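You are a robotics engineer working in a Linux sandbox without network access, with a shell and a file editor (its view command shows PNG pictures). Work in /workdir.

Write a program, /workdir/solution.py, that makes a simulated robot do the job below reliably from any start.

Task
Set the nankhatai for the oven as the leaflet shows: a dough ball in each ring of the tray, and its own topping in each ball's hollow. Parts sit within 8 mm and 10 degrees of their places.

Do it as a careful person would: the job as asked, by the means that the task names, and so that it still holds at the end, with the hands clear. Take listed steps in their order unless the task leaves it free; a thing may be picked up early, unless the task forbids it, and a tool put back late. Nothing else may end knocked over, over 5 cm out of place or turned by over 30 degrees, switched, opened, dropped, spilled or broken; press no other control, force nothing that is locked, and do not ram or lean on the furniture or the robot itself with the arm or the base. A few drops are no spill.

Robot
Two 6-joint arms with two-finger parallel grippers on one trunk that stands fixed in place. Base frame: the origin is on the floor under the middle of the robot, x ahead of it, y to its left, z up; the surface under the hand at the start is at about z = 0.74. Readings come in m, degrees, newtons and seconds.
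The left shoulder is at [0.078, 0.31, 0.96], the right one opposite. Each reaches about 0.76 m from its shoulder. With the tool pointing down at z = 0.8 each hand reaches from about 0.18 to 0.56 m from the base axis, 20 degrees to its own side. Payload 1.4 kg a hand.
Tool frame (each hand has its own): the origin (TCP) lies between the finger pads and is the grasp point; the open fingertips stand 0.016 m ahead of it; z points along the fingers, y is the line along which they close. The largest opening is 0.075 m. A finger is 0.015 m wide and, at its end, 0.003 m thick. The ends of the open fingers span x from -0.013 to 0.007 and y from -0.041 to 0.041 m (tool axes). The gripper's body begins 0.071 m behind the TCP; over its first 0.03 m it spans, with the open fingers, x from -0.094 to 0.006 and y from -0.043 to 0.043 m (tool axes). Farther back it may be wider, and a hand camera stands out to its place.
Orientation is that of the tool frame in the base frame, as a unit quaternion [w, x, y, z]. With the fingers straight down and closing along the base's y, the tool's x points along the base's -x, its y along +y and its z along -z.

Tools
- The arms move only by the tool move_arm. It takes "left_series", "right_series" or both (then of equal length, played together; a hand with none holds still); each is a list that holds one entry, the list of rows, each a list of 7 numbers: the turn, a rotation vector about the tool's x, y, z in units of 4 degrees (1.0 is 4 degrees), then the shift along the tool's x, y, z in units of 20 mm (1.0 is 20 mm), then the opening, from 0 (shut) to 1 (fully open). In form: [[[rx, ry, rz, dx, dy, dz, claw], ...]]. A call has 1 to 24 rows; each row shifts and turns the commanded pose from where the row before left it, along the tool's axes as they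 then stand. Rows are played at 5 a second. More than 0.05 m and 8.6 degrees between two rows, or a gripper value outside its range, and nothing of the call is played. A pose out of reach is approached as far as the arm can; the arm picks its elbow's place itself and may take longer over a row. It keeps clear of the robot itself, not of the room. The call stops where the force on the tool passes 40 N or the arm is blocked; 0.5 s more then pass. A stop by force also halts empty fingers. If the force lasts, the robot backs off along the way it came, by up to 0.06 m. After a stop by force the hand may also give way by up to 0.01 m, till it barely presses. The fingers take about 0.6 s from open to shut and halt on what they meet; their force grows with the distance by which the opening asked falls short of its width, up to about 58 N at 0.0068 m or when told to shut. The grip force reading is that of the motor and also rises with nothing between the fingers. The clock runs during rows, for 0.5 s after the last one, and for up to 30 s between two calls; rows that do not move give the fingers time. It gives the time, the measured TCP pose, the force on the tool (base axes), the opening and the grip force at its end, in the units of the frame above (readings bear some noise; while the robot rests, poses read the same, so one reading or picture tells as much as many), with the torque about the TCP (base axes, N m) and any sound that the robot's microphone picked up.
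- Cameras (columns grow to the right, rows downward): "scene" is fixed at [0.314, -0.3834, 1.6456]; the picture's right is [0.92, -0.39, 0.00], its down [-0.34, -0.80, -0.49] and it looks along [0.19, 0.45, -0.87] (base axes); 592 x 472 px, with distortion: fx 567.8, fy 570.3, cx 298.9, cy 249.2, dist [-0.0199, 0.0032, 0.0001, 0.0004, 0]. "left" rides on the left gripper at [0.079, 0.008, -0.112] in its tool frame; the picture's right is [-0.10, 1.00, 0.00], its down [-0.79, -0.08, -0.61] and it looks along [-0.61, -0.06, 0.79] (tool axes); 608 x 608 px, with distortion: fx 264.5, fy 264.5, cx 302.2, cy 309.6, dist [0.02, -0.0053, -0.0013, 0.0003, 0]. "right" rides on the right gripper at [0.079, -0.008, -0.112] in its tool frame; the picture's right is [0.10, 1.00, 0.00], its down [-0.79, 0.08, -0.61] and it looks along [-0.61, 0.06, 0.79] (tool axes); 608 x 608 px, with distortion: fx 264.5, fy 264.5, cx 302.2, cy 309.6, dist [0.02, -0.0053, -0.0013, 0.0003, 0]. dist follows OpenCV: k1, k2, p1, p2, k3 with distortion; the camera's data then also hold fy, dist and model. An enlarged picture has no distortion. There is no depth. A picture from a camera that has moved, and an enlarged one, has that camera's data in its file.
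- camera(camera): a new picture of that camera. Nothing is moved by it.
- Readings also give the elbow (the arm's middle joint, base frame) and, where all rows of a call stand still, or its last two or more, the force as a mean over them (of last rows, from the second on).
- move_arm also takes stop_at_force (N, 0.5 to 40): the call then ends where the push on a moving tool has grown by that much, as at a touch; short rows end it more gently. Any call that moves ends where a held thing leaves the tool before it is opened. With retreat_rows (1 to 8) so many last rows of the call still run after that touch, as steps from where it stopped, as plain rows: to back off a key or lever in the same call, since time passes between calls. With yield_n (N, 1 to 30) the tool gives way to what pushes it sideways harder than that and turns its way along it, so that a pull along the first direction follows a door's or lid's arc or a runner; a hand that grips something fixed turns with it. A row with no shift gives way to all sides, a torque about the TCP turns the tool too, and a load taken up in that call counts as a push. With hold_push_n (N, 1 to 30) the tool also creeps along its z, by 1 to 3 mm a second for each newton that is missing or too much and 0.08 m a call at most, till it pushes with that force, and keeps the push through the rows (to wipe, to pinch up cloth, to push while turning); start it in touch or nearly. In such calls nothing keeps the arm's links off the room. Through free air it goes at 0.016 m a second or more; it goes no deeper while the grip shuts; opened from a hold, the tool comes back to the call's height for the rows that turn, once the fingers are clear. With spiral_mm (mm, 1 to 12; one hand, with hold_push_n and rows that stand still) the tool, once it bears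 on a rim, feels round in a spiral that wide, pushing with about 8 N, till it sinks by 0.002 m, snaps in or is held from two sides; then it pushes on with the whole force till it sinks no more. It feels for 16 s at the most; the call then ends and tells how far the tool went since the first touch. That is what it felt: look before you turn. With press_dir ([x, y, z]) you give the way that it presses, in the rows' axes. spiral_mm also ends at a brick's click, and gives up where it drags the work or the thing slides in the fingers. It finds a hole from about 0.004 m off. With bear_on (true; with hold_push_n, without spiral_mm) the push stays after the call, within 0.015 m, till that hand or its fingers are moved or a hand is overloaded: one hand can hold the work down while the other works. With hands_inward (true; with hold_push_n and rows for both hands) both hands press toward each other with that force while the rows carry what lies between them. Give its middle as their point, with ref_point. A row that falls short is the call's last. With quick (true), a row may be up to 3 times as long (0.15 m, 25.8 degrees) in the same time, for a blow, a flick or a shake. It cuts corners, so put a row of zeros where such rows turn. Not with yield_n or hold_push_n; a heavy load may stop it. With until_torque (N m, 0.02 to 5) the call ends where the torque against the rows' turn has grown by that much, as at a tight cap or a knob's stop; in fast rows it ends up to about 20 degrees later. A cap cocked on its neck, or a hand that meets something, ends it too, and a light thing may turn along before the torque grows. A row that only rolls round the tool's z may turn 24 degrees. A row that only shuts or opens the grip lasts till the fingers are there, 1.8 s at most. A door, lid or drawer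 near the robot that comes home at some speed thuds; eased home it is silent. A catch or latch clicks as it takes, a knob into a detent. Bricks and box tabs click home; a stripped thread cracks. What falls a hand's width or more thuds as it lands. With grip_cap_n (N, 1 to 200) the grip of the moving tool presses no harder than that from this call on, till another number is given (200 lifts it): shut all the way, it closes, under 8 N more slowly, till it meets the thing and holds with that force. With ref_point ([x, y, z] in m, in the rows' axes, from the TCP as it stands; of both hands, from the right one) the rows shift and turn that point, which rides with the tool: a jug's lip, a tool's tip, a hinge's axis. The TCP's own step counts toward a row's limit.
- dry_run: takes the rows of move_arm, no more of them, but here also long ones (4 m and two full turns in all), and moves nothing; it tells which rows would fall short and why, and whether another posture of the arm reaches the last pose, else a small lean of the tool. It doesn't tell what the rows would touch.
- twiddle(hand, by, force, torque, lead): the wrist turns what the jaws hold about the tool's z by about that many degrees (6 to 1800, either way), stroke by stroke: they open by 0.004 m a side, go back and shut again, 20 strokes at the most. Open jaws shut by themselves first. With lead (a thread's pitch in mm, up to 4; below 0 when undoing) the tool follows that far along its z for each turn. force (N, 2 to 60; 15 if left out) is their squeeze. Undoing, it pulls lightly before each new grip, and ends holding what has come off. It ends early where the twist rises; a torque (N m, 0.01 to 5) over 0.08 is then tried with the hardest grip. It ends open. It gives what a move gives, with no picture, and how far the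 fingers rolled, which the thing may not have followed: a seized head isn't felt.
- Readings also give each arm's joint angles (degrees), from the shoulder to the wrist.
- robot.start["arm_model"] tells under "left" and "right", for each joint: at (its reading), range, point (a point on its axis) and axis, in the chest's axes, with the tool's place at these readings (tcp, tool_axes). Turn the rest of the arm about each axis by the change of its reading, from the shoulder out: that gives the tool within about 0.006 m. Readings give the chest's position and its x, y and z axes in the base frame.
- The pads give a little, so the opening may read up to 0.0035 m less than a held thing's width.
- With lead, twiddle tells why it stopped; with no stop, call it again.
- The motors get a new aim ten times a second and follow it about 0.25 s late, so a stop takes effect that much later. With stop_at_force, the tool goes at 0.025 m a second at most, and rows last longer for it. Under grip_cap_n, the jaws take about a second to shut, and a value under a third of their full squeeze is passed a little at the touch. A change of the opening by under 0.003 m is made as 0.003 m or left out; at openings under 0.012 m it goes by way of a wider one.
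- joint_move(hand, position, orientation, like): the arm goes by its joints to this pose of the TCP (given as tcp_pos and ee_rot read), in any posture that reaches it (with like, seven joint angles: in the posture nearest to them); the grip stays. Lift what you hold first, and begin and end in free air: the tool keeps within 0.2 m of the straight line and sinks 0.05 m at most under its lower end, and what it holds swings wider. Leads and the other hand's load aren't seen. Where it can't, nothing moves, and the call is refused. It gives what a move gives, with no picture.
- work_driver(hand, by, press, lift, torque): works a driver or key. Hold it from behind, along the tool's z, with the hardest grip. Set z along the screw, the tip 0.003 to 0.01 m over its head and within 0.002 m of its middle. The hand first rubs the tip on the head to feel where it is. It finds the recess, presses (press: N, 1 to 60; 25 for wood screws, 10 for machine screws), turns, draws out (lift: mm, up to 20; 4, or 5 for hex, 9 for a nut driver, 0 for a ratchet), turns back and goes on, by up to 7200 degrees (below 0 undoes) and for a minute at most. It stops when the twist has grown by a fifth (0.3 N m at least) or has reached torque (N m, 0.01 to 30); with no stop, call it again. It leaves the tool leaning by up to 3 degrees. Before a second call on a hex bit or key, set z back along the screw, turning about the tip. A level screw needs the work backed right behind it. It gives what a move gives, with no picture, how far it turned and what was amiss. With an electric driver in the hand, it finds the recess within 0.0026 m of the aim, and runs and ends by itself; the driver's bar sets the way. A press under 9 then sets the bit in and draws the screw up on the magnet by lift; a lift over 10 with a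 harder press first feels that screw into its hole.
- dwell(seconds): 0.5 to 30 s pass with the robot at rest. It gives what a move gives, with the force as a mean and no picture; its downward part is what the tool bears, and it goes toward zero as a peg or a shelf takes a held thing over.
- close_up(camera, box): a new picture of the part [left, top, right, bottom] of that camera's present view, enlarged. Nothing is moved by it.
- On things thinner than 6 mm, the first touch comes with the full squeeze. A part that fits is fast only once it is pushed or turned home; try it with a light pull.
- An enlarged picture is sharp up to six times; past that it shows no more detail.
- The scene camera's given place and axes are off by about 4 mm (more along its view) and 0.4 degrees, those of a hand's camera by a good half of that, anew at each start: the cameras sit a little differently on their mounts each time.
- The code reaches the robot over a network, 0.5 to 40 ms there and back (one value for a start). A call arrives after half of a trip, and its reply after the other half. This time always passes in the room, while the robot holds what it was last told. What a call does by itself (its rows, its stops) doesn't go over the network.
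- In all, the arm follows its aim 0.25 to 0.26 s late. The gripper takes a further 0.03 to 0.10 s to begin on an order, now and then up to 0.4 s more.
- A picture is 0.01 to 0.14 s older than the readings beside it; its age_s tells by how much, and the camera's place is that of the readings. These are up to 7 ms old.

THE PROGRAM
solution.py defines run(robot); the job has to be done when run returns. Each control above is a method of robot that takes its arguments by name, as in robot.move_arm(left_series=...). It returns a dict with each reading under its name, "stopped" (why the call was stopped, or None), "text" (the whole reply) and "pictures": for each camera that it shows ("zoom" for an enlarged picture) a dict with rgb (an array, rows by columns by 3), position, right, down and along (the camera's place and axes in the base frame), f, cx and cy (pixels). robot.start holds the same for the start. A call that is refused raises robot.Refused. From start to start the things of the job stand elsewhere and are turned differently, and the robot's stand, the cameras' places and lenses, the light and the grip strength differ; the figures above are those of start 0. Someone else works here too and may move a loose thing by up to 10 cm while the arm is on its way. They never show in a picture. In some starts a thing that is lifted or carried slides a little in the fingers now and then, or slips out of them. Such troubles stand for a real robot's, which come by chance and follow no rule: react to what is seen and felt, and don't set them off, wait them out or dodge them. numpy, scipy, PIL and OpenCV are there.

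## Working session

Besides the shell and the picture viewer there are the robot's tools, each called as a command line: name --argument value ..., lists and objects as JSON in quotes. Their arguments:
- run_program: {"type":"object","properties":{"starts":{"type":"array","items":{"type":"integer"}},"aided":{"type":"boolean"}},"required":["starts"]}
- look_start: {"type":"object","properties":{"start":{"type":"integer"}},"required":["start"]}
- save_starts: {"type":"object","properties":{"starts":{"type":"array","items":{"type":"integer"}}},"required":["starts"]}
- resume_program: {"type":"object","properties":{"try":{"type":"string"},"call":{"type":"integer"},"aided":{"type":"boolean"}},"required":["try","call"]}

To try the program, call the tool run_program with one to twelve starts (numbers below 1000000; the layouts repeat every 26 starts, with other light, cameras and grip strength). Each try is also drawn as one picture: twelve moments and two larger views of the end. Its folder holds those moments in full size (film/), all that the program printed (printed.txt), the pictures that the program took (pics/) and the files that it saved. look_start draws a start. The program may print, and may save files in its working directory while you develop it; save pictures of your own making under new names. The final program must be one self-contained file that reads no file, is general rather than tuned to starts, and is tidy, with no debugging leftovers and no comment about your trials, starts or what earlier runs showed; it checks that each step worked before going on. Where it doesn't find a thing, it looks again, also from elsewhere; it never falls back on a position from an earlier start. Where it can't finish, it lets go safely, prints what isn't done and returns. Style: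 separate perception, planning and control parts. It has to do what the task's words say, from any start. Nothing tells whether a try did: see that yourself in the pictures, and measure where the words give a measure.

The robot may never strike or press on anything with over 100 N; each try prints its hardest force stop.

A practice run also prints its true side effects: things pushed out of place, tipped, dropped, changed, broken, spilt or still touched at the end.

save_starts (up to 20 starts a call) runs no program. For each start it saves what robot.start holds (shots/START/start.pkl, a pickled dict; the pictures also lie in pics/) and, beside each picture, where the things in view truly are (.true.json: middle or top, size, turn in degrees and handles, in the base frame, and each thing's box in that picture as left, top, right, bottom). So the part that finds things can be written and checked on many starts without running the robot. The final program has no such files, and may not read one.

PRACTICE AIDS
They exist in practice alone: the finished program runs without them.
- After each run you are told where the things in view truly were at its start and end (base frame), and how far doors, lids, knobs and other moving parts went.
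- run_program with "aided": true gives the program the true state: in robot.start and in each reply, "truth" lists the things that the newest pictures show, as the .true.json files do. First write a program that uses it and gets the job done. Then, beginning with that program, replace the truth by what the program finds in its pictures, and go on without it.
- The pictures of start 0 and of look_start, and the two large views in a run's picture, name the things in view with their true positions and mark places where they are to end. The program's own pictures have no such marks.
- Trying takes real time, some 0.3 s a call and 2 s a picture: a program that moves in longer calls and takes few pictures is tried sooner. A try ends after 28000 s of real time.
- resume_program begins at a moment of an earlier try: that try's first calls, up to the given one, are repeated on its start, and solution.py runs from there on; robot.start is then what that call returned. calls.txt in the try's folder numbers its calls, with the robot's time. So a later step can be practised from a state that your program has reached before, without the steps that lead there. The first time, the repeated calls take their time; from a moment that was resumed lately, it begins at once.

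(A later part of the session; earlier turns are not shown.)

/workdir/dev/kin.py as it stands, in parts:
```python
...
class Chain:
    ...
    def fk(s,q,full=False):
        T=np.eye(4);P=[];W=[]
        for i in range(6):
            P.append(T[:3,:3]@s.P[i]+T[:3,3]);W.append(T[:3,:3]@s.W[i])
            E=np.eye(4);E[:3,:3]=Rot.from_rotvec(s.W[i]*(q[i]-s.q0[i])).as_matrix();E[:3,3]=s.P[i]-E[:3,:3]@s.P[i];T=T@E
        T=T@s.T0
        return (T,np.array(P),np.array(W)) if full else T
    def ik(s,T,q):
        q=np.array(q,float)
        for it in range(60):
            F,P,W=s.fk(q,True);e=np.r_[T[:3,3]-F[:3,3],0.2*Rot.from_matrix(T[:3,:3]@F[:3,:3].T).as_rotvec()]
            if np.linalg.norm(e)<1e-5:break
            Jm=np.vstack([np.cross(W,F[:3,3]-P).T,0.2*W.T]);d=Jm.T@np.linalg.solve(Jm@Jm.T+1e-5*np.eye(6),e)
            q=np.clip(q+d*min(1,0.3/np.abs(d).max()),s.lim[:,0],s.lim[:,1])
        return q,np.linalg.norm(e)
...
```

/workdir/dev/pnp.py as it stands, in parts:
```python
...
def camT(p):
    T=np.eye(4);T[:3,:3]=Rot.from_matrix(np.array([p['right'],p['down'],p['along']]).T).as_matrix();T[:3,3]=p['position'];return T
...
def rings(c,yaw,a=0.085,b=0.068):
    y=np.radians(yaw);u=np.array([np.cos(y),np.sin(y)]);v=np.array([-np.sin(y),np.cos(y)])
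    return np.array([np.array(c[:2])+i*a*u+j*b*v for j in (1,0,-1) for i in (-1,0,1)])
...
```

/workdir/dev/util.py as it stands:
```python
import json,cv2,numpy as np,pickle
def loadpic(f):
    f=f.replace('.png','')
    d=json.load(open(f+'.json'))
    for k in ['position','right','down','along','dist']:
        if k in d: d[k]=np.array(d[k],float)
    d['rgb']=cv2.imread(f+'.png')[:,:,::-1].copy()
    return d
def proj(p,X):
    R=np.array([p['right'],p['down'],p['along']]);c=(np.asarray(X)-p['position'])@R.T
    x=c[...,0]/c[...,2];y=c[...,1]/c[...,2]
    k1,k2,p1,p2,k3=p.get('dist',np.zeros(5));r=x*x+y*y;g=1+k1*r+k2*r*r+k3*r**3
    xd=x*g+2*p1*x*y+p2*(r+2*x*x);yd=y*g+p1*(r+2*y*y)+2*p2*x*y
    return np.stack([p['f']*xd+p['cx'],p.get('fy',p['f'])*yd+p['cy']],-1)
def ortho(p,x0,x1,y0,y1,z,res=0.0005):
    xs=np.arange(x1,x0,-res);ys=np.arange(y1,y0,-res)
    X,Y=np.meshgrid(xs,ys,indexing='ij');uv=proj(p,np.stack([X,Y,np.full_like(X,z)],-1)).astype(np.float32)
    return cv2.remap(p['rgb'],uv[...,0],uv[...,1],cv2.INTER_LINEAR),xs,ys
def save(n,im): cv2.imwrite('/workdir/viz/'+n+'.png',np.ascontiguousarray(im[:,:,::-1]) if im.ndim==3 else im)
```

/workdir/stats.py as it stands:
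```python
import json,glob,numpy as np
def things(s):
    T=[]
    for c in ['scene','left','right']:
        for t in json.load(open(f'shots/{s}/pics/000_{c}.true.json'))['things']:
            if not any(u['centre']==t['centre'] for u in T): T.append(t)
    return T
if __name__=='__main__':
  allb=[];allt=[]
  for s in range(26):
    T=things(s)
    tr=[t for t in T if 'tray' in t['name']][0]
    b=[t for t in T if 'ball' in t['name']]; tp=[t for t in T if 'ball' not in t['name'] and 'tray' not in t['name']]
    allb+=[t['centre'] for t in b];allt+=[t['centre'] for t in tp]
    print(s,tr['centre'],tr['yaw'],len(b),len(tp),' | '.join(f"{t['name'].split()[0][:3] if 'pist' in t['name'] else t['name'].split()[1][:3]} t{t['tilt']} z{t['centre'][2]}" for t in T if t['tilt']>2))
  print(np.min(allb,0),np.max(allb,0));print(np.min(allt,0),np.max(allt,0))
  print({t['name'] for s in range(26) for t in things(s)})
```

```bash
cd /workdir/dev; cat > fit1.py <<'E'
from pnp import *
np.set_printoptions(precision=2,suppress=True,linewidth=200)
def pose(r,h):
    q=r[h+'_ee_rot'];T=np.eye(4);T[:3,3]=r[h+'_tcp_pos'];T[:3,:3]=Rot.from_quat([q[1],q[2],q[3],q[0]]).as_matrix();return T
for s in (1,):
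    st,log=pickle.load(open(f'cal{s}.pkl','rb'))
    for h in ('left','right'):
        ch=Chain(st,h);prev=ch.q0
        print(ch.P)
        for l in log:
            if l['h']!=h or 'cmd' not in l: continue
            q=np.radians(l['r'][h+'_joint angles'])[J];F=ch.fk(q);M=pose(l['r'],h);Tc=camT(l['pic'])
            X=np.linalg.inv(M)@Tc
            qm,e=ch.ik(M,q);qc,e=ch.ik(l['cmd'],q)
            if l['fit'] is None: continue
            qt,e=ch.ik(l['fit'][0]@np.linalg.inv(X),q)
            print(np.degrees(q).round(0),'mv',np.sign(q-prev).astype(int),'fk',(F[:3,3]-M[:3,3])*1000,'trk',np.degrees(qm-qc),'err',np.degrees(qt-qm),round(l['fit'][1],1));prev=q
        print(X[:3,3]*1000)
E
python3 fit1.py
```

```text
[[0.06 0.3  0.92]
 [0.08 0.31 0.96]
 [0.11 0.32 1.22]
 [0.34 0.41 1.19]
 [0.37 0.43 1.12]
 [0.34 0.41 1.08]]
[ 10.  29. 112.   6.  84.  -8.] mv [ 1  1  1 -1 -1  1] fk [ 0.06 -0.23  0.11] trk [-0.58 -1.09  0.1   0.36 -0.02 -0.02] err [-0.56  4.73 -6.13  5.88  0.94 -0.03] 0.7
[ 20.  38.  89.  48.  80. -57.] mv [ 1  1 -1  1 -1 -1] fk [ 0.36 -0.37  0.34] trk [-0.31 -0.82  0.56 -0.07 -0.42 -0.08] err [-0.51  4.8  -6.04  5.37  1.09  0.12] 0.7
[40. 53. 56. 68. 97.  0.] mv [ 1  1 -1  1  1  1] fk [-0.28  0.08 -0.57] trk [-0.13 -1.06  1.47 -1.23 -0.24 -0.28] err [ -1.68   6.86 -10.12   7.41   1.44  -1.43] 1.0
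[39. 52. 63. 42. 99.  6.] mv [-1 -1  1 -1  1  1] fk [-0.02 -0.18  0.33] trk [ 0.13  0.89  0.41  0.01 -0.25 -0.31] err [-1.33  6.53 -9.63  7.73  0.93 -1.51] 0.7
[32. 48. 73. 67. 93. 21.] mv [-1 -1  1  1 -1  1] fk [ 0.13  0.22 -0.1 ] trk [ 0.34  0.2   0.91 -0.93  0.36 -0.08] err [-1.36  5.87 -8.16  6.58  1.77 -0.94] 0.7
[ 22.  16. 119.  20.  90. -10.] mv [-1 -1  1 -1 -1 -1] fk [0.35 0.26 0.1 ] trk [-0.04  0.94 -0.69  0.65  0.14  0.14] err [-0.68  4.89 -5.11  5.06  1.27 -0.48] 1.3
[43. 33. 89. 30. 97. 14.] mv [ 1  1 -1  1  1  1] fk [ 0.31 -0.19 -0.19] trk [-0.22 -1.04  0.53 -0.07 -0.56 -0.45] err [-2.01  4.65 -5.25  5.06  0.83 -1.94] 0.7
[42. 45. 72. 40. 92. 12.] mv [-1  1 -1  1 -1 -1] fk [-0.06  0.38 -0.58] trk [ 0.38 -0.97  0.24 -0.03  0.35  0.51] err [-1.5   5.58 -7.46  6.45  1.18 -1.58] 0.7
[ 24.  16. 118.  14.  81. -14.] mv [-1 -1  1 -1 -1 -1] fk [-0.3  -0.37 -0.56] trk [-0.36  0.65 -0.14  0.36 -0.22 -0.06] err [-0.78  5.17 -5.11  4.65  1.13 -0.54] 0.9
[ 28.  22. 116.  19.  91.   5.] mv [ 1  1 -1  1  1  1] fk [-0.06 -0.43  0.06] trk [-0.36 -0.75  0.72 -0.46 -0.13 -0.58] err [-1.53  4.82 -4.99  4.49  0.93 -1.46] 0.9
[15. 52. 56. 66. 87. -8.] mv [-1  1 -1  1 -1 -1] fk [0.12 0.37 0.38] trk [-0.04 -0.6   0.56 -0.06  0.31  0.09] err [ -0.43   7.51 -11.15   8.4    1.1   -0.19] 0.7
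[ 43.  50.  70.  56.  89. -27.] mv [ 1 -1  1 -1  1 -1] fk [ 0.38 -0.13 -0.07] trk [-0.42 -0.51  0.05  0.26 -0.32  0.06] err [-1.46  5.62 -7.73  6.62  1.48 -1.17] 0.7
[17. 58. 46. 52. 99.  5.] mv [-1  1 -1 -1  1  1] fk [-0.12  0.22  0.39] trk [-0.21 -1.35  1.76 -1.21 -0.51 -0.79] err [ -0.65  10.64 -18.35  12.27   0.85  -0.53] 0.7
[16. 36. 97. 22. 84. -1.] mv [-1 -1  1 -1 -1 -1] fk [0.32 0.24 0.2 ] trk [ 0.23  1.54 -1.   -0.15  0.23  0.17] err [-0.59  5.2  -8.68  6.41  0.99 -0.41] 0.8
[ 24.  64.  46.  42.  86. -13.] mv [ 1  1 -1  1  1 -1] fk [-0.    0.39 -0.39] trk [-0.08 -1.04  0.85 -0.77 -0.26  0.41] err [ -0.93   9.9  -15.95  11.99   0.98  -0.6 ] 0.7
[ 37.  30. 109.  13.  97.  -2.] mv [ 1 -1  1 -1  1  1] fk [ 0.57  0.01 -0.02] trk [-0.01  0.66 -0.36  0.17 -0.13 -0.19] err [-1.95  4.79 -5.76  5.05  0.6  -1.95] 0.7
[ 23.  60.  45.  68.  96. -13.] mv [-1  1 -1  1 -1 -1] fk [ 0.1   0.06 -0.21] trk [ 0.14 -1.29  0.77 -1.16 -0.28  0.07] err [ -0.72   8.96 -12.38  10.14   0.96  -0.49] 0.9
[11. 29. 96. 50. 90. 20.] mv [-1 -1  1 -1 -1  1] fk [-0.48 -0.27 -0.09] trk [ 0.03  0.74 -0.5   0.5   0.02 -0.73] err [-0.55  5.16 -5.82  5.07  1.01 -0.39] 0.8
[26. 46. 83. 39. 90. 17.] mv [ 1  1 -1 -1  0 -1] fk [-0.11  0.11  0.17] trk [-0.05 -0.73  0.48 -0.05  0.03  0.26] err [-1.43  5.46 -7.87  6.93  1.11 -1.  ] 0.7
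[ 22.  50.  74.  28.  76. -19.] mv [-1  1 -1 -1 -1 -1] fk [-0.26  0.02 -0.21] trk [-0.11 -0.91  0.43  0.34  0.01  0.26] err [-0.48  6.07 -9.56  8.24  1.2  -0.46] 0.9
[ 21.  43.  89.  39.  86. -20.] mv [-1 -1  1  1  1 -1] fk [ 0.11 -0.08  0.16] trk [ 0.21  0.53  0.46 -0.37 -0.5  -0.09] err [-0.6   5.47 -7.43  6.52  0.99 -0.48] 0.7
[38. 46. 70. 59. 96. 44.] mv [ 1  1 -1  1  1  1] fk [ 0.01 -0.07 -0.07] trk [-0.43 -0.62  0.17 -0.18 -0.52 -0.68] err [-2.04  5.26 -6.9   5.94  1.48 -1.7 ] 0.9
[ 17.  13. 126.  17.  93.   3.] mv [-1 -1  1 -1 -1 -1] fk [ 0.07  0.36 -0.04] trk [ 0.35  1.12 -0.6   0.11  0.23  0.6 ] err [-0.83  5.05 -4.38  3.65  0.98 -0.55] 0.7
[ 45.  33.  90.  39.  94. -11.] mv [ 1  1 -1  1  1 -1] fk [-0.38 -0.07 -0.15] trk [-0.56 -1.28  1.43 -0.88 -0.21  0.  ] err [-1.91  4.74 -5.17  4.8   1.14 -1.67] 0.8
[ 28.  31. 108.  20.  80. -11.] mv [-1 -1  1 -1 -1 -1] fk [0.17 0.06 0.63] trk [-0.19  0.4   0.11 -0.22  0.06 -0.14] err [-1.05  4.91 -5.98  5.73  1.3  -0.93] 0.8
[46. 40. 89. 36. 97.  0.] mv [ 1  1 -1  1  1  1] fk [-0.21 -0.06  0.06] trk [ 0.04 -1.3   1.52 -0.68 -0.45 -0.31] err [-2.08  4.42 -5.02  4.62  1.17 -1.94] 0.7
[13. 49. 66. 35. 90. 14.] mv [-1  1 -1 -1 -1  1] fk [-0.14  0.03 -0.24] trk [-0.19 -0.76  0.58 -0.77 -0.24 -0.6 ] err [ -0.61   6.79 -10.71   8.47   0.87  -0.49] 0.7
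[ 34.  38.  97.  30.  83. -10.] mv [ 1 -1  1 -1 -1 -1] fk [-0.36  0.04 -0.35] trk [-0.31  0.86 -0.78  0.31  0.12  0.46] err [-1.5   5.09 -6.23  5.93  1.33 -1.16] 0.7
[37. 45. 70. 45. 83.  1.] mv [ 1  1 -1  1 -1  1] fk [ 0.06  0.32 -0.31] trk [-0.53 -0.66  0.26 -0.45 -0.1  -0.6 ] err [-1.5   6.04 -8.51  7.27  1.39 -1.33] 0.8
[ 24.  53.  67.  64.  81. -75.] mv [-1  1 -1  1 -1 -1] fk [-0.28 -0.06 -0.34] trk [ 0.13 -0.48  0.02 -0.37 -0.33  0.28] err [-0.31  5.13 -7.95  6.26  1.12 -0.03] 0.8
[  78.66    6.81 -112.53]
[[ 0.06 -0.3   0.92]
 [ 0.08 -0.29  0.96]
 [ 0.13 -0.28  1.22]
 [ 0.37 -0.21  1.19]
 [ 0.41 -0.2   1.12]
 [ 0.38 -0.21  1.09]]
[ 48.  43.  81.  28. 102.   9.] mv [ 1  1 -1 -1  1 -1] fk [ 0.13 -0.26  0.09] trk [-0.24 -0.43  0.44  0.23 -0.5  -0.19] err [-1.51  1.2  -1.44  3.45  0.04 -3.12] 1.0
[29. 55. 68. 23. 87. -8.] mv [-1  1 -1 -1 -1 -1] fk [-0.09  0.36  0.13] trk [ 0.14 -0.65  0.44 -0.3   0.27  0.28] err [-0.98  2.32 -4.06  5.34  0.1  -2.24] 0.7
[ 49.  42.  88.  21. 100.   5.] mv [ 1 -1  1 -1  1  1] fk [ 0.11 -0.16 -0.28] trk [ 0.22  1.24 -0.49 -0.55 -0.13  0.06] err [-1.56  1.06 -1.02  3.29  0.   -3.03] 0.7
[34. 50. 70. 27. 85. -5.] mv [-1  1 -1  1 -1 -1] fk [-0.18 -0.25 -0.03] trk [ 0.29 -0.53  0.22 -0.22  0.32  0.58] err [-1.13  2.09 -3.3   4.9   0.17 -2.49] 0.7
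[ 48.  40.  93.  42.  96. -70.] mv [ 1 -1  1  1  1 -1] fk [-0.31  0.14 -0.2 ] trk [-0.01  0.7   0.07  0.01 -0.35  0.43] err [-1.82  2.13 -3.56  4.75  0.93 -2.96] 0.7
[32. 56. 50. 46. 93. 11.] mv [-1  1 -1  1 -1  1] fk [-0.41  0.44 -0.48] trk [ 0.22 -0.56  0.4  -0.41 -0.6  -0.56] err [-0.71  2.56 -4.37  5.05  0.11 -2.41] 0.7
[41. 50. 66. 50. 90.  1.] mv [ 1 -1  1  1 -1 -1] fk [0.12 0.03 0.01] trk [-0.44  1.12 -0.39 -0.29  0.11  0.15] err [-1.16  2.44 -4.13  5.44  1.06 -2.56] 1.5
[53. 59. 56. 34. 93.  1.] mv [ 1  1 -1 -1  1 -1] fk [-0.11 -0.22  0.15] trk [-0.16 -1.6   2.45 -1.1  -0.42  0.31] err [-1.47  1.33 -1.7   4.13  0.1  -2.82] 0.7
[50. 57. 57. 49. 98.  2.] mv [-1 -1  1  1  1  1] fk [ 0.02 -0.54 -0.71] trk [ 0.11  0.49  0.17 -0.46 -0.38 -0.48] err [-1.13  1.89 -2.58  4.27  0.59 -2.78] 0.7
[ 26.  63.  36.  56.  79. -17.] mv [-1  1 -1  1 -1 -1] fk [ 0.21 -0.13 -0.34] trk [-0.09 -1.79  2.93 -1.88  0.13 -0.02] err [-0.84  6.02 -9.34  8.73  0.42 -2.25] 0.7
[46. 53. 63. 46. 88.  4.] mv [ 1 -1  1 -1  1  1] fk [0.26 0.19 0.31] trk [ 0.14  1.35 -0.84  0.01 -0.23 -0.2 ] err [-1.45  1.88 -2.93  4.79  0.45 -2.91] 0.7
[42. 53. 62. 55. 94. 56.] mv [-1 -1 -1  1  1  1] fk [-0.45 -0.28 -0.71] trk [ 0.37  0.91  0.28 -0.66 -0.11 -0.31] err [-0.79  1.72 -2.51  4.12  0.7  -2.46] 0.8
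[ 49.  59.  51.  54. 100.  12.] mv [ 1  1 -1 -1  1 -1] fk [0.04 0.01 0.24] trk [-0.11 -0.68  0.48 -0.3  -0.31  0.35] err [-1.29  1.59 -2.5   4.48  0.63 -2.46] 0.7
[47. 59. 54. 32. 96.  5.] mv [-1  1  1 -1 -1 -1] fk [ 0.24 -0.24  0.3 ] trk [ 0.24 -1.36  1.13 -0.28  0.41  0.45] err [-1.02  1.48 -2.24  4.2   0.13 -2.59] 0.7
[ 45.  32.  88.  36.  92. -11.] mv [-1 -1  1  1 -1 -1] fk [ 0.15 -0.03 -0.  ] trk [ 0.39  0.59 -0.05 -0.19  0.21  0.55] err [-1.45  1.62 -2.12  4.02  0.22 -3.02] 1.0
[49. 53. 68. 44. 95. -1.] mv [ 1  1 -1  1  1  1] fk [-0.6   0.13 -0.33] trk [-0.17 -0.49  0.23 -0.44 -0.41 -0.24] err [-1.55  1.25 -1.97  3.9   0.58 -3.09] 0.7
[42. 40. 88. 38. 85.  3.] mv [-1 -1  1 -1 -1  1] fk [-0.28  0.29 -0.53] trk [ 0.38  0.6   0.14 -0.19  0.36 -0.22] err [-1.33  1.72 -3.    5.02  0.96 -2.77] 0.7
[ 49.  44.  74.  30.  88. -12.] mv [ 1  1 -1 -1  1 -1] fk [-0.1   0.13  0.34] trk [ 0.08 -0.41  0.22  0.22 -0.13  0.45] err [-1.58  1.46 -1.9   4.28  0.14 -2.77] 0.7
[ 49.  42.  88.  28. 100.   8.] mv [-1 -1  1 -1  1  1] fk [ 0.05 -0.22 -0.12] trk [ 0.36  0.95 -0.11 -0.27 -0.45 -0.2 ] err [-1.35  1.36 -1.85  3.91  0.34 -2.83] 1.4
[ 48.  62.  42.  67.  88. -15.] mv [-1  1 -1  1 -1 -1] fk [-0.65  0.07 -0.39] trk [ 0.29 -0.13 -0.13  0.05  0.26  0.04] err [-1.21  3.21 -5.44  6.12  0.96 -2.75] 1.1
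[30. 53. 73. 54. 82. 58.] mv [-1 -1  1 -1 -1  1] fk [-0.19 -0.33 -0.  ] trk [ 0.45  0.97 -0.16 -0.23  0.48 -0.39] err [-0.74  2.32 -4.29  5.56  1.18 -2.19] 0.7
[35. 60. 46. 60. 95.  2.] mv [ 1  1 -1  1  1 -1] fk [0.34 0.38 0.38] trk [-0.26 -1.01  1.74 -0.65 -0.46  0.12] err [-1.17  3.17 -5.76  5.84  0.45 -2.37] 0.7
[ 40.  29. 101.  20. 103.  12.] mv [ 1 -1  1 -1  1  1] fk [-0.04 -0.1   0.12] trk [ 0.05  1.51 -1.48  0.18 -0.1  -0.03] err [-1.5   1.28 -2.21  3.28 -0.15 -2.79] 0.7
[ 34.  59.  46.  70.  83. -11.] mv [-1  1 -1  1 -1 -1] fk [ 0.23 -0.29  0.15] trk [ 0.26 -1.56  3.12 -1.76  0.33  0.35] err [-0.95  4.35 -7.5   7.22  1.06 -2.4 ] 0.7
[ 45.  75.  26.  67.  80. -13.] mv [ 1  1 -1 -1 -1 -1] fk [-0.05  0.24 -0.04] trk [-0.    0.17 -1.02 -0.74  0.69  0.46] err [-1.47  4.04 -4.82  7.29  1.01 -2.75] 0.8
[40. 63. 34. 76. 90. 31.] mv [-1 -1  1  1  1  1] fk [0.38 0.08 0.11] trk [ 0.47  0.74  0.85 -0.95 -0.34  0.03] err [-0.73  3.52 -6.08  6.06  0.96 -2.43] 0.7
[47. 60. 53. 54. 87. -4.] mv [ 1 -1  1 -1 -1 -1] fk [-0.07 -0.24 -0.32] trk [-0.11  0.46  1.29 -0.91  0.45  0.44] err [-1.56  2.37 -3.76  5.17  0.84 -2.81] 0.7
[ 39.  43.  80.  25.  87. -10.] mv [-1 -1  1 -1  1 -1] fk [-0.12  0.08  0.21] trk [ 0.2   1.12 -0.68  0.39  0.25  0.32] err [-1.21  1.83 -2.66  4.66  0.06 -2.61] 0.8
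[51. 60. 44. 45. 90. 11.] mv [ 1  1 -1  1  1  1] fk [-0.16 -0.39 -0.48] trk [-0.07 -1.18  1.48 -1.16 -0.19 -0.45] err [-1.37  1.39 -1.74  3.93  0.11 -2.85] 0.7
[ 39.  44.  88.  15.  87. -15.] mv [-1 -1  1 -1 -1 -1] fk [-0.3  -0.26 -0.09] trk [ 0.5   1.34 -0.7   0.31  0.67  0.4 ] err [-1.52  1.75 -2.42  4.57 -0.22 -2.63] 0.9
[  79.32   -7.41 -111.28]
```

```bash
cd /workdir/dev; cat > fit2.py <<'E'
from pnp import *
np.set_printoptions(precision=2,suppress=True,linewidth=200)
def pose(r,h):
    q=r[h+'_ee_rot'];T=np.eye(4);T[:3,3]=r[h+'_tcp_pos'];T[:3,:3]=Rot.from_quat([q[1],q[2],q[3],q[0]]).as_matrix();return T
def grav(ch,q):
    T,P,W=ch.fk(q,True)
    com=[P[0],(P[1]+P[2])/2,(P[2]+P[3])/2,(P[3]+P[4])/2,P[5],P[5]+T[:3,2]*0.03+T[:3,0]*0.01];m=[0,1.4,1.0,0.45,0.4,0.7]
    return np.array([sum(W[i]@np.cross(com[k]-P[i],[0,0,-9.81*m[k]]) for k in range(i,6)) for i in range(6)])
def data(s,h):
    st,log=pickle.load(open(f'cal{s}.pkl','rb'));ch=Chain(st,h);D=[];prev=ch.q0
    for l in log:
        if l['h']!=h or 'cmd' not in l: continue
        q=np.radians(l['r'][h+'_joint angles'])[J];M=pose(l['r'],h);mv=np.sign(q-prev);prev=q
        if l['fit'] is None or l['fit'][1]>0.95 or l['fit'][2]<4: continue
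        qm,_=ch.ik(M,q);qc,_=ch.ik(l['cmd'],q)
        D.append(dict(q=qm,X=np.linalg.inv(ch.fk(qm))@camT(l['pic']),T=l['fit'][0],g=grav(ch,qm),mv=mv,trk=qm-qc))
    return ch,D
def se3(x):
    T=np.eye(4);T[:3,:3]=Rot.from_rotvec(x[3:]).as_matrix();T[:3,3]=x[:3];return T
if __name__=='__main__':
 for s in (1,2,10):
  for h in ('left','right'):
    ch,D=data(s,h)
    sig=np.r_[[0.05]*6,[0.01]*6,[0.01]*6,[0.003]*3,[0.006]*3,[0.003]*3,[0.002]*3]
    def res(x):
        x=x*sig;o=[]
        for d in D:
            T=se3(x[24:30])@ch.fk(d['q']+x[:6]+x[6:12]*d['g']+x[12:18]*d['mv'])@d['X']@se3(x[18:24])
            tip=np.linalg.inv(d['X'])[:,3]
            o.append(np.r_[((d['T']-T)@tip)[:3]*1000,np.degrees(Rot.from_matrix(d['T'][:3,:3]@T[:3,:3].T).as_rotvec())])
        return np.array(o)
    r=least_squares(lambda x:np.r_[(res(x)*[1,1,1,5,5,5]).ravel(),x*0.7],np.zeros(30),loss='soft_l1');x=r.x*sig;R=res(r.x)
    print(s,h,len(D),'b',np.degrees(x[:6]),'c',np.degrees(x[6:12]),'bl',np.degrees(x[12:18]),'\n   cam',x[18:21]*1000,np.degrees(x[21:24]),'base',x[24:27]*1000,np.degrees(x[27:]),'rms',R.std(0),'med',np.median(abs(R),0))
    if s==1 and h=='left':
        for d,rr in zip(D,R): print(np.degrees(d['q']).round(),d['g'],np.degrees(d['trk']),rr)
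E
time python3 fit2.py
```

```text
1 left 27 b [-0.52 -0.33 -0.99  4.66  0.9  -0.26] c [-0.    0.08  0.17  0.38  0.31 -0.04] bl [-0.16 -0.03  0.03  0.05 -0.02 -0.07] 
   cam [ 0.87 -0.03  5.68] [-0.02  0.1   0.06] base [27.79 -3.68 -8.32] [-0.04 -0.65 -0.04] rms [3.36 1.17 2.9  0.22 0.57 0.12] med [0.59 0.43 0.53 0.11 0.15 0.09]
[ 10.  29. 113.   5.  84.  -8.] [ 0.    8.96  4.85  0.85  0.04 -0.  ] [-0.58 -1.09  0.1   0.36 -0.02 -0.02] [-0.6  -0.75  0.93 -0.26  0.16  0.13]
[ 21.  38.  89.  48.  80. -57.] [ 0.   10.03  4.82  0.18  0.05 -0.  ] [-0.31 -0.82  0.56 -0.07 -0.42 -0.08] [-0.13 -0.74 -0.13 -0.08 -0.04  0.15]
[39. 52. 63. 42. 99.  6.] [ 0.   12.24  5.59  0.61 -0.08  0.01] [ 0.13  0.89  0.41  0.01 -0.25 -0.31] [-0.56 -0.37  0.02 -0.05  0.   -0.12]
[43. 33. 89. 30. 97. 14.] [ 0.   10.11  5.58  0.76 -0.05 -0.  ] [-0.22 -1.04  0.53 -0.07 -0.56 -0.45] [ 0.23  0.24 -0.22 -0.01 -0.17 -0.16]
[42. 45. 72. 40. 92. 12.] [ 0.   11.5   5.58  0.63 -0.   -0.  ] [ 0.38 -0.97  0.24 -0.03  0.35  0.51] [ 0.88 -0.05 -0.21  0.   -0.29 -0.11]
[ 23.  16. 118.  14.  81. -14.] [ 0.    7.58  5.19  0.82  0.07 -0.  ] [-0.36  0.65 -0.14  0.36 -0.22 -0.06] [ 0.28  0.34 -0.37  0.12  0.2   0.17]
[ 27.  21. 116.  19.  91.   5.] [ 0.    7.91  4.83  0.63 -0.   -0.  ] [-0.36 -0.75  0.72 -0.46 -0.13 -0.58] [-0.16  0.15 -0.18  0.04 -0.03 -0.21]
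[15. 52. 56. 66. 87. -8.] [ 0.   11.9   5.24  0.18  0.02 -0.  ] [-0.04 -0.6   0.56 -0.06  0.31  0.09] [-1.68 -0.08 -1.85  0.02  0.26  0.08]
[ 43.  50.  70.  56.  89. -27.] [ 0.   11.47  5.03  0.15 -0.02  0.  ] [-0.42 -0.51  0.05  0.26 -0.32  0.06] [-0.23 -0.31  0.53  0.09 -0.08 -0.17]
[17. 58. 46. 52. 99.  5.] [ 0.   12.85  5.72  0.65 -0.08  0.01] [-0.21 -1.35  1.76 -1.21 -0.51 -0.79] [-1.52 -0.43  0.38 -0.22 -0.1   0.08]
[16. 36. 97. 22. 84. -1.] [ 0.   10.05  5.04  0.65  0.05 -0.01] [ 0.23  1.54 -1.   -0.15  0.23  0.17] [10.28 -2.87  8.71 -0.52 -1.52  0.02]
[ 24.  63.  46.  42.  86. -13.] [ 0.   13.35  5.82  0.77  0.02  0.  ] [-0.08 -1.04  0.85 -0.77 -0.26  0.41] [-7.53  2.41 -6.26  0.33  0.92 -0.09]
[ 37.  30. 109.  13.  97.  -2.] [ 0.    9.08  4.84  0.73 -0.06  0.01] [-0.01  0.66 -0.36  0.17 -0.13 -0.19] [ 1.74 -0.68  0.73 -0.18 -0.15 -0.32]
[ 23.  60.  45.  68.  96. -13.] [ 0.   12.56  5.28  0.21 -0.07  0.01] [ 0.14 -1.29  0.77 -1.16 -0.28  0.07] [-11.16   3.53  -9.65   0.61   2.1    0.09]
[11. 29. 96. 49. 90. 20.] [ 0.    9.04  4.91  0.18  0.02 -0.  ] [ 0.03  0.74 -0.5   0.5   0.02 -0.73] [ 0.44 -0.84  0.02 -0.07  0.15  0.15]
[26. 46. 83. 39. 90. 17.] [ 0.   11.02  4.98  0.37  0.02 -0.  ] [-0.05 -0.73  0.48 -0.05  0.03  0.26] [-0.13  0.24  0.8   0.02  0.11 -0.01]
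[ 22.  50.  74.  28.  76. -19.] [ 0.   11.91  5.5   0.74  0.11 -0.  ] [-0.11 -0.91  0.43  0.34  0.01  0.26] [-0.19 -0.3   1.52  0.06  0.01 -0.05]
[ 21.  43.  89.  39.  86. -20.] [ 0.   10.49  4.71  0.26  0.02 -0.  ] [ 0.21  0.53  0.46 -0.37 -0.5  -0.09] [ 0.02 -0.54 -0.26 -0.11  0.15 -0.02]
[38. 46. 70. 59. 96. 44.] [ 0.   11.19  5.12  0.17 -0.01  0.  ] [-0.43 -0.62  0.17 -0.18 -0.52 -0.68] [ 1.12  0.63 -0.53  0.04 -0.21  0.03]
[ 17.  13. 126.  17.  93.   3.] [ 0.    6.68  4.8   0.65 -0.02  0.  ] [ 0.35  1.12 -0.6   0.11  0.23  0.6 ] [-1.09  0.2  -0.53 -0.02  0.12  0.14]
[ 45.  33.  90.  39.  94. -11.] [ 0.    9.86  5.25  0.48 -0.05  0.01] [-0.56 -1.28  1.43 -0.88 -0.21  0.  ] [ 0.59  0.05 -0.79 -0.01 -0.12 -0.14]
[ 28.  31. 108.  20.  80. -11.] [ 0.    9.04  4.68  0.56  0.08 -0.01] [-0.19  0.4   0.11 -0.22  0.06 -0.14] [0.22 1.42 0.15 0.25 0.08 0.07]
[45. 40. 89. 36. 97.  0.] [ 0.   10.42  4.98  0.41 -0.07  0.01] [ 0.04 -1.3   1.52 -0.68 -0.45 -0.31] [-0.13  0.97 -1.04 -0.19 -0.27 -0.1 ]
[13. 49. 66. 35. 90. 14.] [ 0.   12.14  5.77  0.79  0.01 -0.01] [-0.19 -0.76  0.58 -0.77 -0.24 -0.6 ] [ 0.67 -0.19  1.91 -0.22 -0.18  0.06]
[ 34.  38.  97.  30.  83. -10.] [ 0.    9.98  4.79  0.43  0.06 -0.  ] [-0.31  0.86 -0.78  0.31  0.12  0.46] [-0.58  1.16 -0.98  0.27  0.13 -0.05]
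[37. 45. 70. 45. 83.  1.] [ 0.   11.46  5.54  0.55  0.07 -0.01] [-0.53 -0.66  0.26 -0.45 -0.1  -0.6 ] [ 1.06  0.27  0.5   0.16 -0.2  -0.01]
[ 24.  53.  67.  64.  81. -75.] [ 0.   11.53  4.84 -0.03  0.03 -0.01] [ 0.13 -0.48  0.02 -0.37 -0.33  0.28] [ 2.25 -1.54  2.13 -0.34 -0.75  0.08]
1 right 24 b [ 0.25 -2.16  0.51  4.52  1.14 -1.19] c [-0.    0.24 -0.39  0.17  0.39 -0.03] bl [-0.14 -0.14 -0.12 -0.12 -0.04 -0.11] 
   cam [-1.22  0.24 -5.24] [-0.03  0.31  0.25] base [16.07 -4.16 -7.91] [-0.02 -0.17  0.03] rms [1.87 1.75 2.62 0.38 0.39 0.1 ] med [0.54 0.4  0.81 0.11 0.08 0.05]
2 left 28 b [ 0.62 -0.7   0.56  2.19  1.82 -3.44] c [-0.    0.11 -0.34  0.76  0.4  -0.05] bl [-0.12 -0.04 -0.02  0.01 -0.05 -0.05] 
   cam [-0.32  1.82  4.01] [-0.1  -0.14 -0.05] base [ 13.28   1.79 -12.09] [ 0.15 -0.44 -0.03] rms [1.86 1.27 2.48 0.27 0.43 0.07] med [0.34 0.31 0.46 0.08 0.04 0.05]
2 right 24 b [-0.22 -0.28 -0.36  1.25  0.77  2.02] c [0.   0.03 0.05 0.27 0.61 0.01] bl [-0.1  -0.06 -0.01 -0.03 -0.07 -0.05] 
   cam [ 1.15  1.17 -6.14] [-0.19  0.09  0.07] base [ 2.86 -0.15 -2.72] [-0.07 -0.05  0.02] rms [0.35 0.58 0.33 0.09 0.04 0.08] med [0.22 0.32 0.21 0.04 0.03 0.06]
10 left 25 b [-0.21  0.36 -0.21  1.44  0.91  1.95] c [-0.    0.    0.01  0.38  0.73 -0.04] bl [-0.13 -0.04 -0.07 -0.09 -0.06 -0.08] 
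   cam [2.13 2.01 0.46] [-0.22  0.34  0.11] base [ 9.07 -0.21 -5.8 ] [ 0.1  -0.3  -0.03] rms [0.48 0.46 0.45 0.11 0.09 0.09] med [0.36 0.34 0.27 0.06 0.05 0.05]
10 right 23 b [ 0.73  0.22 -0.89  0.52  0.77  3.49] c [0.   0.03 0.15 0.15 0.96 0.02] bl [-0.12 -0.06 -0.02 -0.05 -0.05 -0.1 ] 
   cam [-0.52 -1.8  -1.64] [-0.09 -0.12 -0.02] base [11.65 -9.78 -3.06] [-0.19 -0.46  0.03] rms [0.36 0.45 0.34 0.11 0.06 0.09] med [0.26 0.26 0.2  0.05 0.04 0.06]
real	0m11.499s
user	0m11.614s
sys	0m0.072s
```

```bash
cd /workdir/dev; cat > reach.py <<'E'
import sys;sys.path.insert(0,'..')
import os;os.chdir('..')
from stats import things
from pnp import *
L=np.array([0.06,0.3]);Rr=np.array([0.06,-0.3])
for s in range(26):
    T=things(s);tr=[t for t in T if 'tray' in t['name']][0];C=rings(tr['centre'],tr['yaw'])
    b=np.array([t['centre'][:2] for t in T if 'ball' in t['name']]);tp=np.array([t['centre'][:2] for t in T if 'ball' not in t['name'] and 'tray' not in t['name']])
    n=lambda a,o:np.linalg.norm(a-o,axis=1)
    print(s,'ball',np.sort(n(b,L))[-3:].round(3),'ringL',n(C,L).max().round(3),'ring best',np.minimum(n(C,L),n(C,Rr)).max().round(3),'ringR',n(C,Rr).max().round(3),'top',np.sort(np.minimum(n(tp,L),n(tp,Rr)))[-2:].round(3))
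st=pickle.load(open('shots/0/start.pkl','rb'));ch=Chain(st,'left')
T,P,W=ch.fk(np.radians([0,0,0,0,90,0]),True);np.set_printoptions(precision=4,suppress=True);print(T,P,W,sep='\n')
im=st=pickle.load(open('shots/21/start.pkl','rb'))['pictures']['scene']['rgb']
save('a',cv2.resize(im[30:320,260:500],None,fx=3.5,fy=3.5,interpolation=cv2.INTER_CUBIC))
E
python3 reach.py
```

```text
0 ball [0.56  0.598 0.614] ringL 0.607 ring best 0.607 ringR 0.749 top [0.506 0.555]
1 ball [0.549 0.574 0.577] ringL 0.617 ring best 0.617 ringR 0.717 top [0.452 0.592]
2 ball [0.563 0.566 0.579] ringL 0.662 ring best 0.621 ringR 0.694 top [0.538 0.556]
3 ball [0.534 0.581 0.596] ringL 0.616 ring best 0.616 ringR 0.75 top [0.581 0.622]
4 ball [0.579 0.599 0.638] ringL 0.553 ring best 0.553 ringR 0.829 top [0.557 0.573]
5 ball [0.57  0.591 0.597] ringL 0.607 ring best 0.607 ringR 0.749 top [0.554 0.601]
6 ball [0.551 0.562 0.591] ringL 0.607 ring best 0.607 ringR 0.749 top [0.542 0.552]
7 ball [0.539 0.584 0.593] ringL 0.645 ring best 0.645 ringR 0.728 top [0.564 0.602]
8 ball [0.564 0.57  0.609] ringL 0.607 ring best 0.607 ringR 0.749 top [0.582 0.611]
9 ball [0.562 0.592 0.598] ringL 0.594 ring best 0.594 ringR 0.74 top [0.511 0.576]
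10 ball [0.54  0.545 0.613] ringL 0.623 ring best 0.611 ringR 0.707 top [0.565 0.598]
11 ball [0.561 0.594 0.628] ringL 0.561 ring best 0.561 ringR 0.773 top [0.561 0.586]
12 ball [0.559 0.596 0.623] ringL 0.584 ring best 0.584 ringR 0.834 top [0.585 0.603]
13 ball [0.589 0.606 0.631] ringL 0.553 ring best 0.553 ringR 0.804 top [0.558 0.614]
14 ball [0.506 0.573 0.588] ringL 0.607 ring best 0.607 ringR 0.749 top [0.571 0.587]
15 ball [0.56  0.571 0.607] ringL 0.6 ring best 0.6 ringR 0.746 top [0.496 0.599]
16 ball [0.591 0.631 0.641] ringL 0.525 ring best 0.525 ringR 0.817 top [0.523 0.615]
17 ball [0.562 0.582 0.599] ringL 0.607 ring best 0.607 ringR 0.749 top [0.535 0.592]
18 ball [0.55  0.553 0.612] ringL 0.641 ring best 0.63 ringR 0.717 top [0.51  0.558]
19 ball [0.524 0.535 0.603] ringL 0.63 ring best 0.62 ringR 0.715 top [0.565 0.585]
20 ball [0.565 0.575 0.601] ringL 0.563 ring best 0.563 ringR 0.763 top [0.569 0.576]
21 ball [0.549 0.568 0.589] ringL 0.645 ring best 0.639 ringR 0.704 top [0.556 0.56 ]
22 ball [0.568 0.579 0.64 ] ringL 0.576 ring best 0.576 ringR 0.823 top [0.576 0.616]
23 ball [0.578 0.58  0.585] ringL 0.58 ring best 0.58 ringR 0.831 top [0.545 0.634]
24 ball [0.575 0.601 0.637] ringL 0.564 ring best 0.564 ringR 0.76 top [0.576 0.587]
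25 ball [0.545 0.575 0.614] ringL 0.588 ring best 0.588 ringR 0.785 top [0.533 0.592]
[[ 1.      0.0001  0.0001  0.064 ]
 [-0.0001  1.     -0.      0.2999]
 [-0.0001  0.      1.      1.7093]
 [ 0.      0.      0.      1.    ]]
[[ 0.06    0.3     0.919 ]
 [ 0.08    0.3     0.9599]
 [ 0.08    0.3     1.2239]
 [ 0.02    0.3     1.4689]
 [-0.0195  0.3     1.543 ]
 [ 0.02    0.3     1.5782]]
[[ 0.      0.     -1.    ]
 [ 0.      1.      0.    ]
 [ 0.      1.      0.    ]
 [ 0.      1.      0.    ]
 [-1.      0.      0.0001]
 [-0.0001  0.     -1.    ]]
```

View /workdir/viz/a.png

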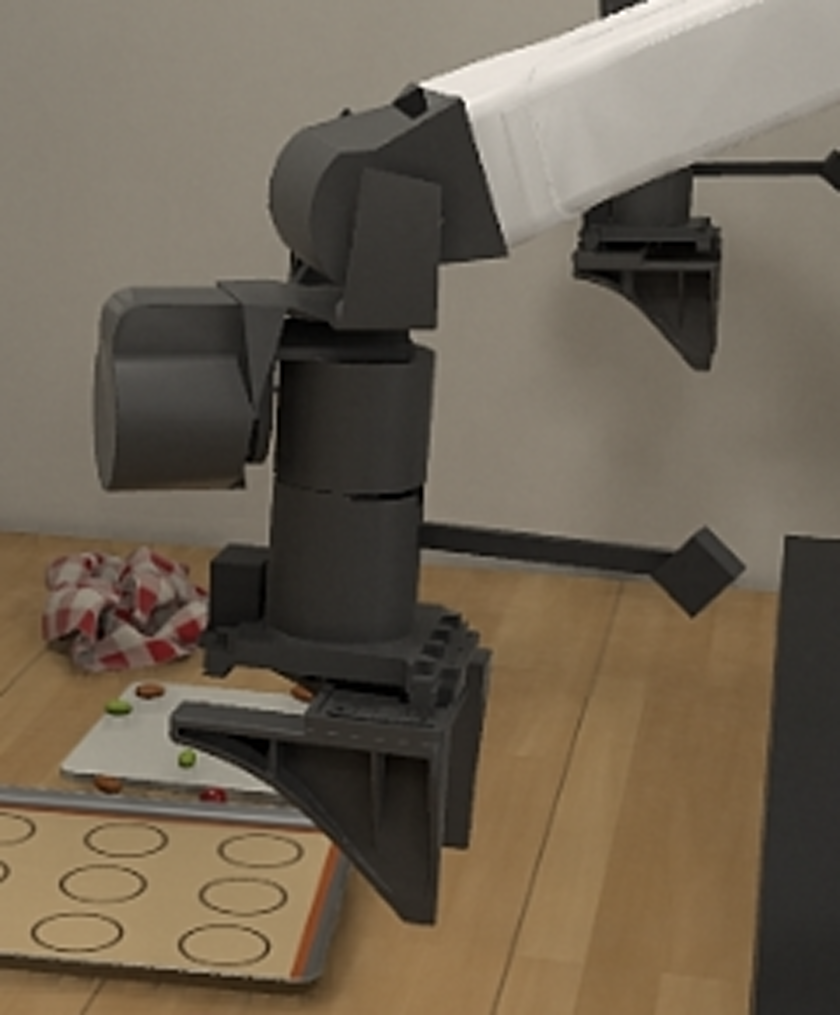

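```bash
cd /workdir/dev; cat > ak.py <<'E'
import numpy as np, cv2, pickle, time
from scipy.spatial.transform import Rotation as Rot
from scipy.optimize import least_squares
J=[0,1,3,4,5,6]
LIM=np.radians([[-148,173],[-88,118],[2,175],[-88,88],[2,178],[-118,118]])
def rot(ax,a):
    c,s=np.cos(a),np.sin(a);i,j=[(1,2),(2,0),(0,1)][ax];R=np.zeros(np.shape(a)+(3,3));R[...,ax,ax]=1
    R[...,i,i]=c;R[...,j,j]=c;R[...,i,j]=-s;R[...,j,i]=s;return R
class AK:
    def __init__(s,h):
        s.s=-1 if h=='left' else 1;s.b=np.array([0.06,-0.3*s.s,0.96])
    def fk(s,q):
        q=np.asarray(q);a2=q[...,1];a3=a2+q[...,2];p=a3+q[...,3];az=s.s*q[...,0]
        r=0.02+0.264*np.sin(a2)+0.245*np.sin(a3)-0.06*np.cos(a3)+0.0741*np.sin(p)
        z=0.264*np.cos(a2)+0.245*np.cos(a3)+0.06*np.sin(a3)+0.0741*np.cos(p)
        R=rot(2,az)@rot(1,p)@rot(0,s.s*(q[...,4]-np.pi/2))@rot(2,s.s*q[...,5])
        T=np.zeros(q.shape[:-1]+(4,4));T[...,3,3]=1;T[...,:3,:3]=R
        T[...,:3,3]=s.b+np.stack([r*np.cos(az),r*np.sin(az),z],-1)+R@np.array([0.044,0,0.1663]);return T
    def ik(s,T):
        R=T[...,:3,:3];W=T[...,:3,3]-R@np.array([0.044,0,0.1663])-s.b;az=np.arctan2(W[...,1],W[...,0]);Q=rot(2,-az)@R
        p=np.arctan2(Q[...,0,2],Q[...,2,2])%(2*np.pi);a=-np.arcsin(np.clip(Q[...,1,2],-1,1));c=np.arctan2(Q[...,1,0],Q[...,1,1])
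        r=np.hypot(W[...,0],W[...,1])-0.02-0.0741*np.sin(p);z=W[...,2]-0.0741*np.cos(p)
        L=np.hypot(0.245,0.06);k=(r*r+z*z-0.264**2-L*L)/(2*0.264*L);e=np.arccos(np.where(abs(k)<=1,k,np.nan))
        q2=np.arctan2(r,z)-np.arctan2(L*np.sin(e),0.264+L*np.cos(e));q3=e+np.arctan2(0.06,0.245)
        return np.stack([s.s*az,q2,q3,p-q2-q3,np.pi/2+s.s*a,s.s*c],-1)
    def ok(s,q,m=0.05): return bool(np.all(q>LIM[:,0]+m) and np.all(q<LIM[:,1]-m))
def mk(p,yaw,tilt,roll=0):
    T=np.eye(4);T[:3,3]=p;T[:3,:3]=(Rot.from_euler('z',yaw,degrees=True)*Rot.from_euler('y',-tilt,degrees=True)*Rot.from_euler('x',roll,degrees=True)*Rot.from_quat([0,1,0,0])).as_matrix();return T
def pose(r,h):
    q=r[h+'_ee_rot'];T=np.eye(4);T[:3,3]=r[h+'_tcp_pos'];T[:3,:3]=Rot.from_quat([q[1],q[2],q[3],q[0]]).as_matrix();return T
def rows(T0,T1,claw,step=0.03,astep=7):
    p0,p1=T0[:3,3],T1[:3,3];R0,R1=Rot.from_matrix(T0[:3,:3]),Rot.from_matrix(T1[:3,:3])
    n=int(max(1,np.ceil(np.linalg.norm(p1-p0)/step),np.ceil(np.degrees((R0.inv()*R1).magnitude())/astep)))
    rv=(R0.inv()*R1).as_rotvec()/n;out=[];R=R0
    for i in range(n):
        out.append(list(np.degrees(rv)/4)+list(R.inv().apply((p1-p0)/n)/0.02)+[claw]);R=R*Rot.from_rotvec(rv)
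    return out
E
cat > exp2.py <<'E'
def run(robot):
    log=[];rng=np.random.default_rng(1)
    tray=[t for t in robot.start['truth'] if 'tray' in t['name']][0]['centre']
    cmd={h:pose(robot.start,h) for h in ('left','right')};K={h:AK(h) for h in cmd}
    def go(h,T,claw=1.0,still=2):
        q0,q1=K[h].ik(cmd[h]),K[h].ik(T);n=int(np.ceil(np.abs(q1-q0).max()/0.09)+1e-9) or 1;R=[]
        for i in range(1,n+1):
            U=K[h].fk(q0+(q1-q0)*i/n);R+=rows(cmd[h],U,claw,0.045,8);cmd[h]=U
        R+=[[0]*6+[claw]]*still
        for i in range(0,len(R),24): r=robot.move_arm(**{h+'_series':[R[i:i+24]]})
        if r['stopped']: print(r['stopped'])
        return r
    park={'left':mk([0.25,0.55,0.95],40,0),'right':mk([0.25,-0.5,0.95],-40,0)}
    for h in park: go(h,park[h])
    for h in ('left','right'):
        k=K[h];base=k.b;n=0
        while n<(60 if h=='left' else 30):
            p=np.array([tray[0]+rng.uniform(-0.16,0.07),tray[1]+rng.uniform(-0.13,0.13),rng.uniform(0.83,0.89)])
            az=np.degrees(np.arctan2(p[1]-base[1],p[0]-base[0]))
            tilt=rng.uniform(-25,38);yaw=az+rng.uniform(-1,1)*(110 if rng.random()<0.6 else 20)
            T=mk(p,yaw,tilt,rng.uniform(-20,20));q1=k.ik(T)
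            if not k.ok(q1) or q1[2]<0.5: continue
            cam=T@[0.079,0,-0.112,1]
            if cam[0]>0.62 or np.linalg.norm(cam[:2]-tray[:2])>0.22: continue
            n+=1
            if n==1: go(h,mk([0.38,p[1]*0.3+base[1]*0.7,0.92],az,10))
            qp=k.ik(cmd[h]);r=go(h,T);pic=robot.camera(camera=h)['pictures'][h]
            log.append(dict(h=h,cmd=T,r=r,pic=pic,qp=qp))
        if h=='left':
          for T in (mk([0.45,0.15,0.82],-20,10),mk([0.58,0.12,0.81],-20,35)):
            go(h,mk([0.45,0.15,0.88],-20,10));r=go(h,T);q=k.ik(T)
            for i,d in enumerate([1]*14+[-1]*20+[1]*4+[0]*2):
                q=q+np.radians(0.2)*d*np.array([0.5,1,1,1,0.5,0.5]);r=go(h,k.fk(q),still=0);e=dict(h=h,step=d,qc=q,r=r)
                if i%3==0: e['pic']=robot.camera(camera=h)['pictures'][h]
                log.append(e)
        go(h,mk([0.38,base[1],0.92],0,10));go(h,park[h])
    pickle.dump((robot.start,log),open('log.pkl','wb'))
E
cat ak.py exp2.py > ../solution.py; python3 -c "
from ak import *
st=pickle.load(open('../shots/3/start.pkl','rb'))
for h in ('left','right'):
    k=AK(h);q=np.radians(st['arm_model'][h]['at'])[J];print(k.fk(q)[:3,3],st[h+'_tcp_pos'],np.degrees(k.ik(pose(st,h))-q))
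"
```

```text
[0.35325881 0.48407042 0.95482793] [0.3534, 0.4842, 0.9548] [-0.02111257  0.02769481 -0.0381475  -0.01213611 -0.01625254  0.04942207]
[ 0.34678002 -0.18826573  0.9543902 ] [0.3469, -0.1884, 0.9544] [-0.0017011  -0.00431913 -0.00304426 -0.01492096  0.0475465  -0.02514671]
```

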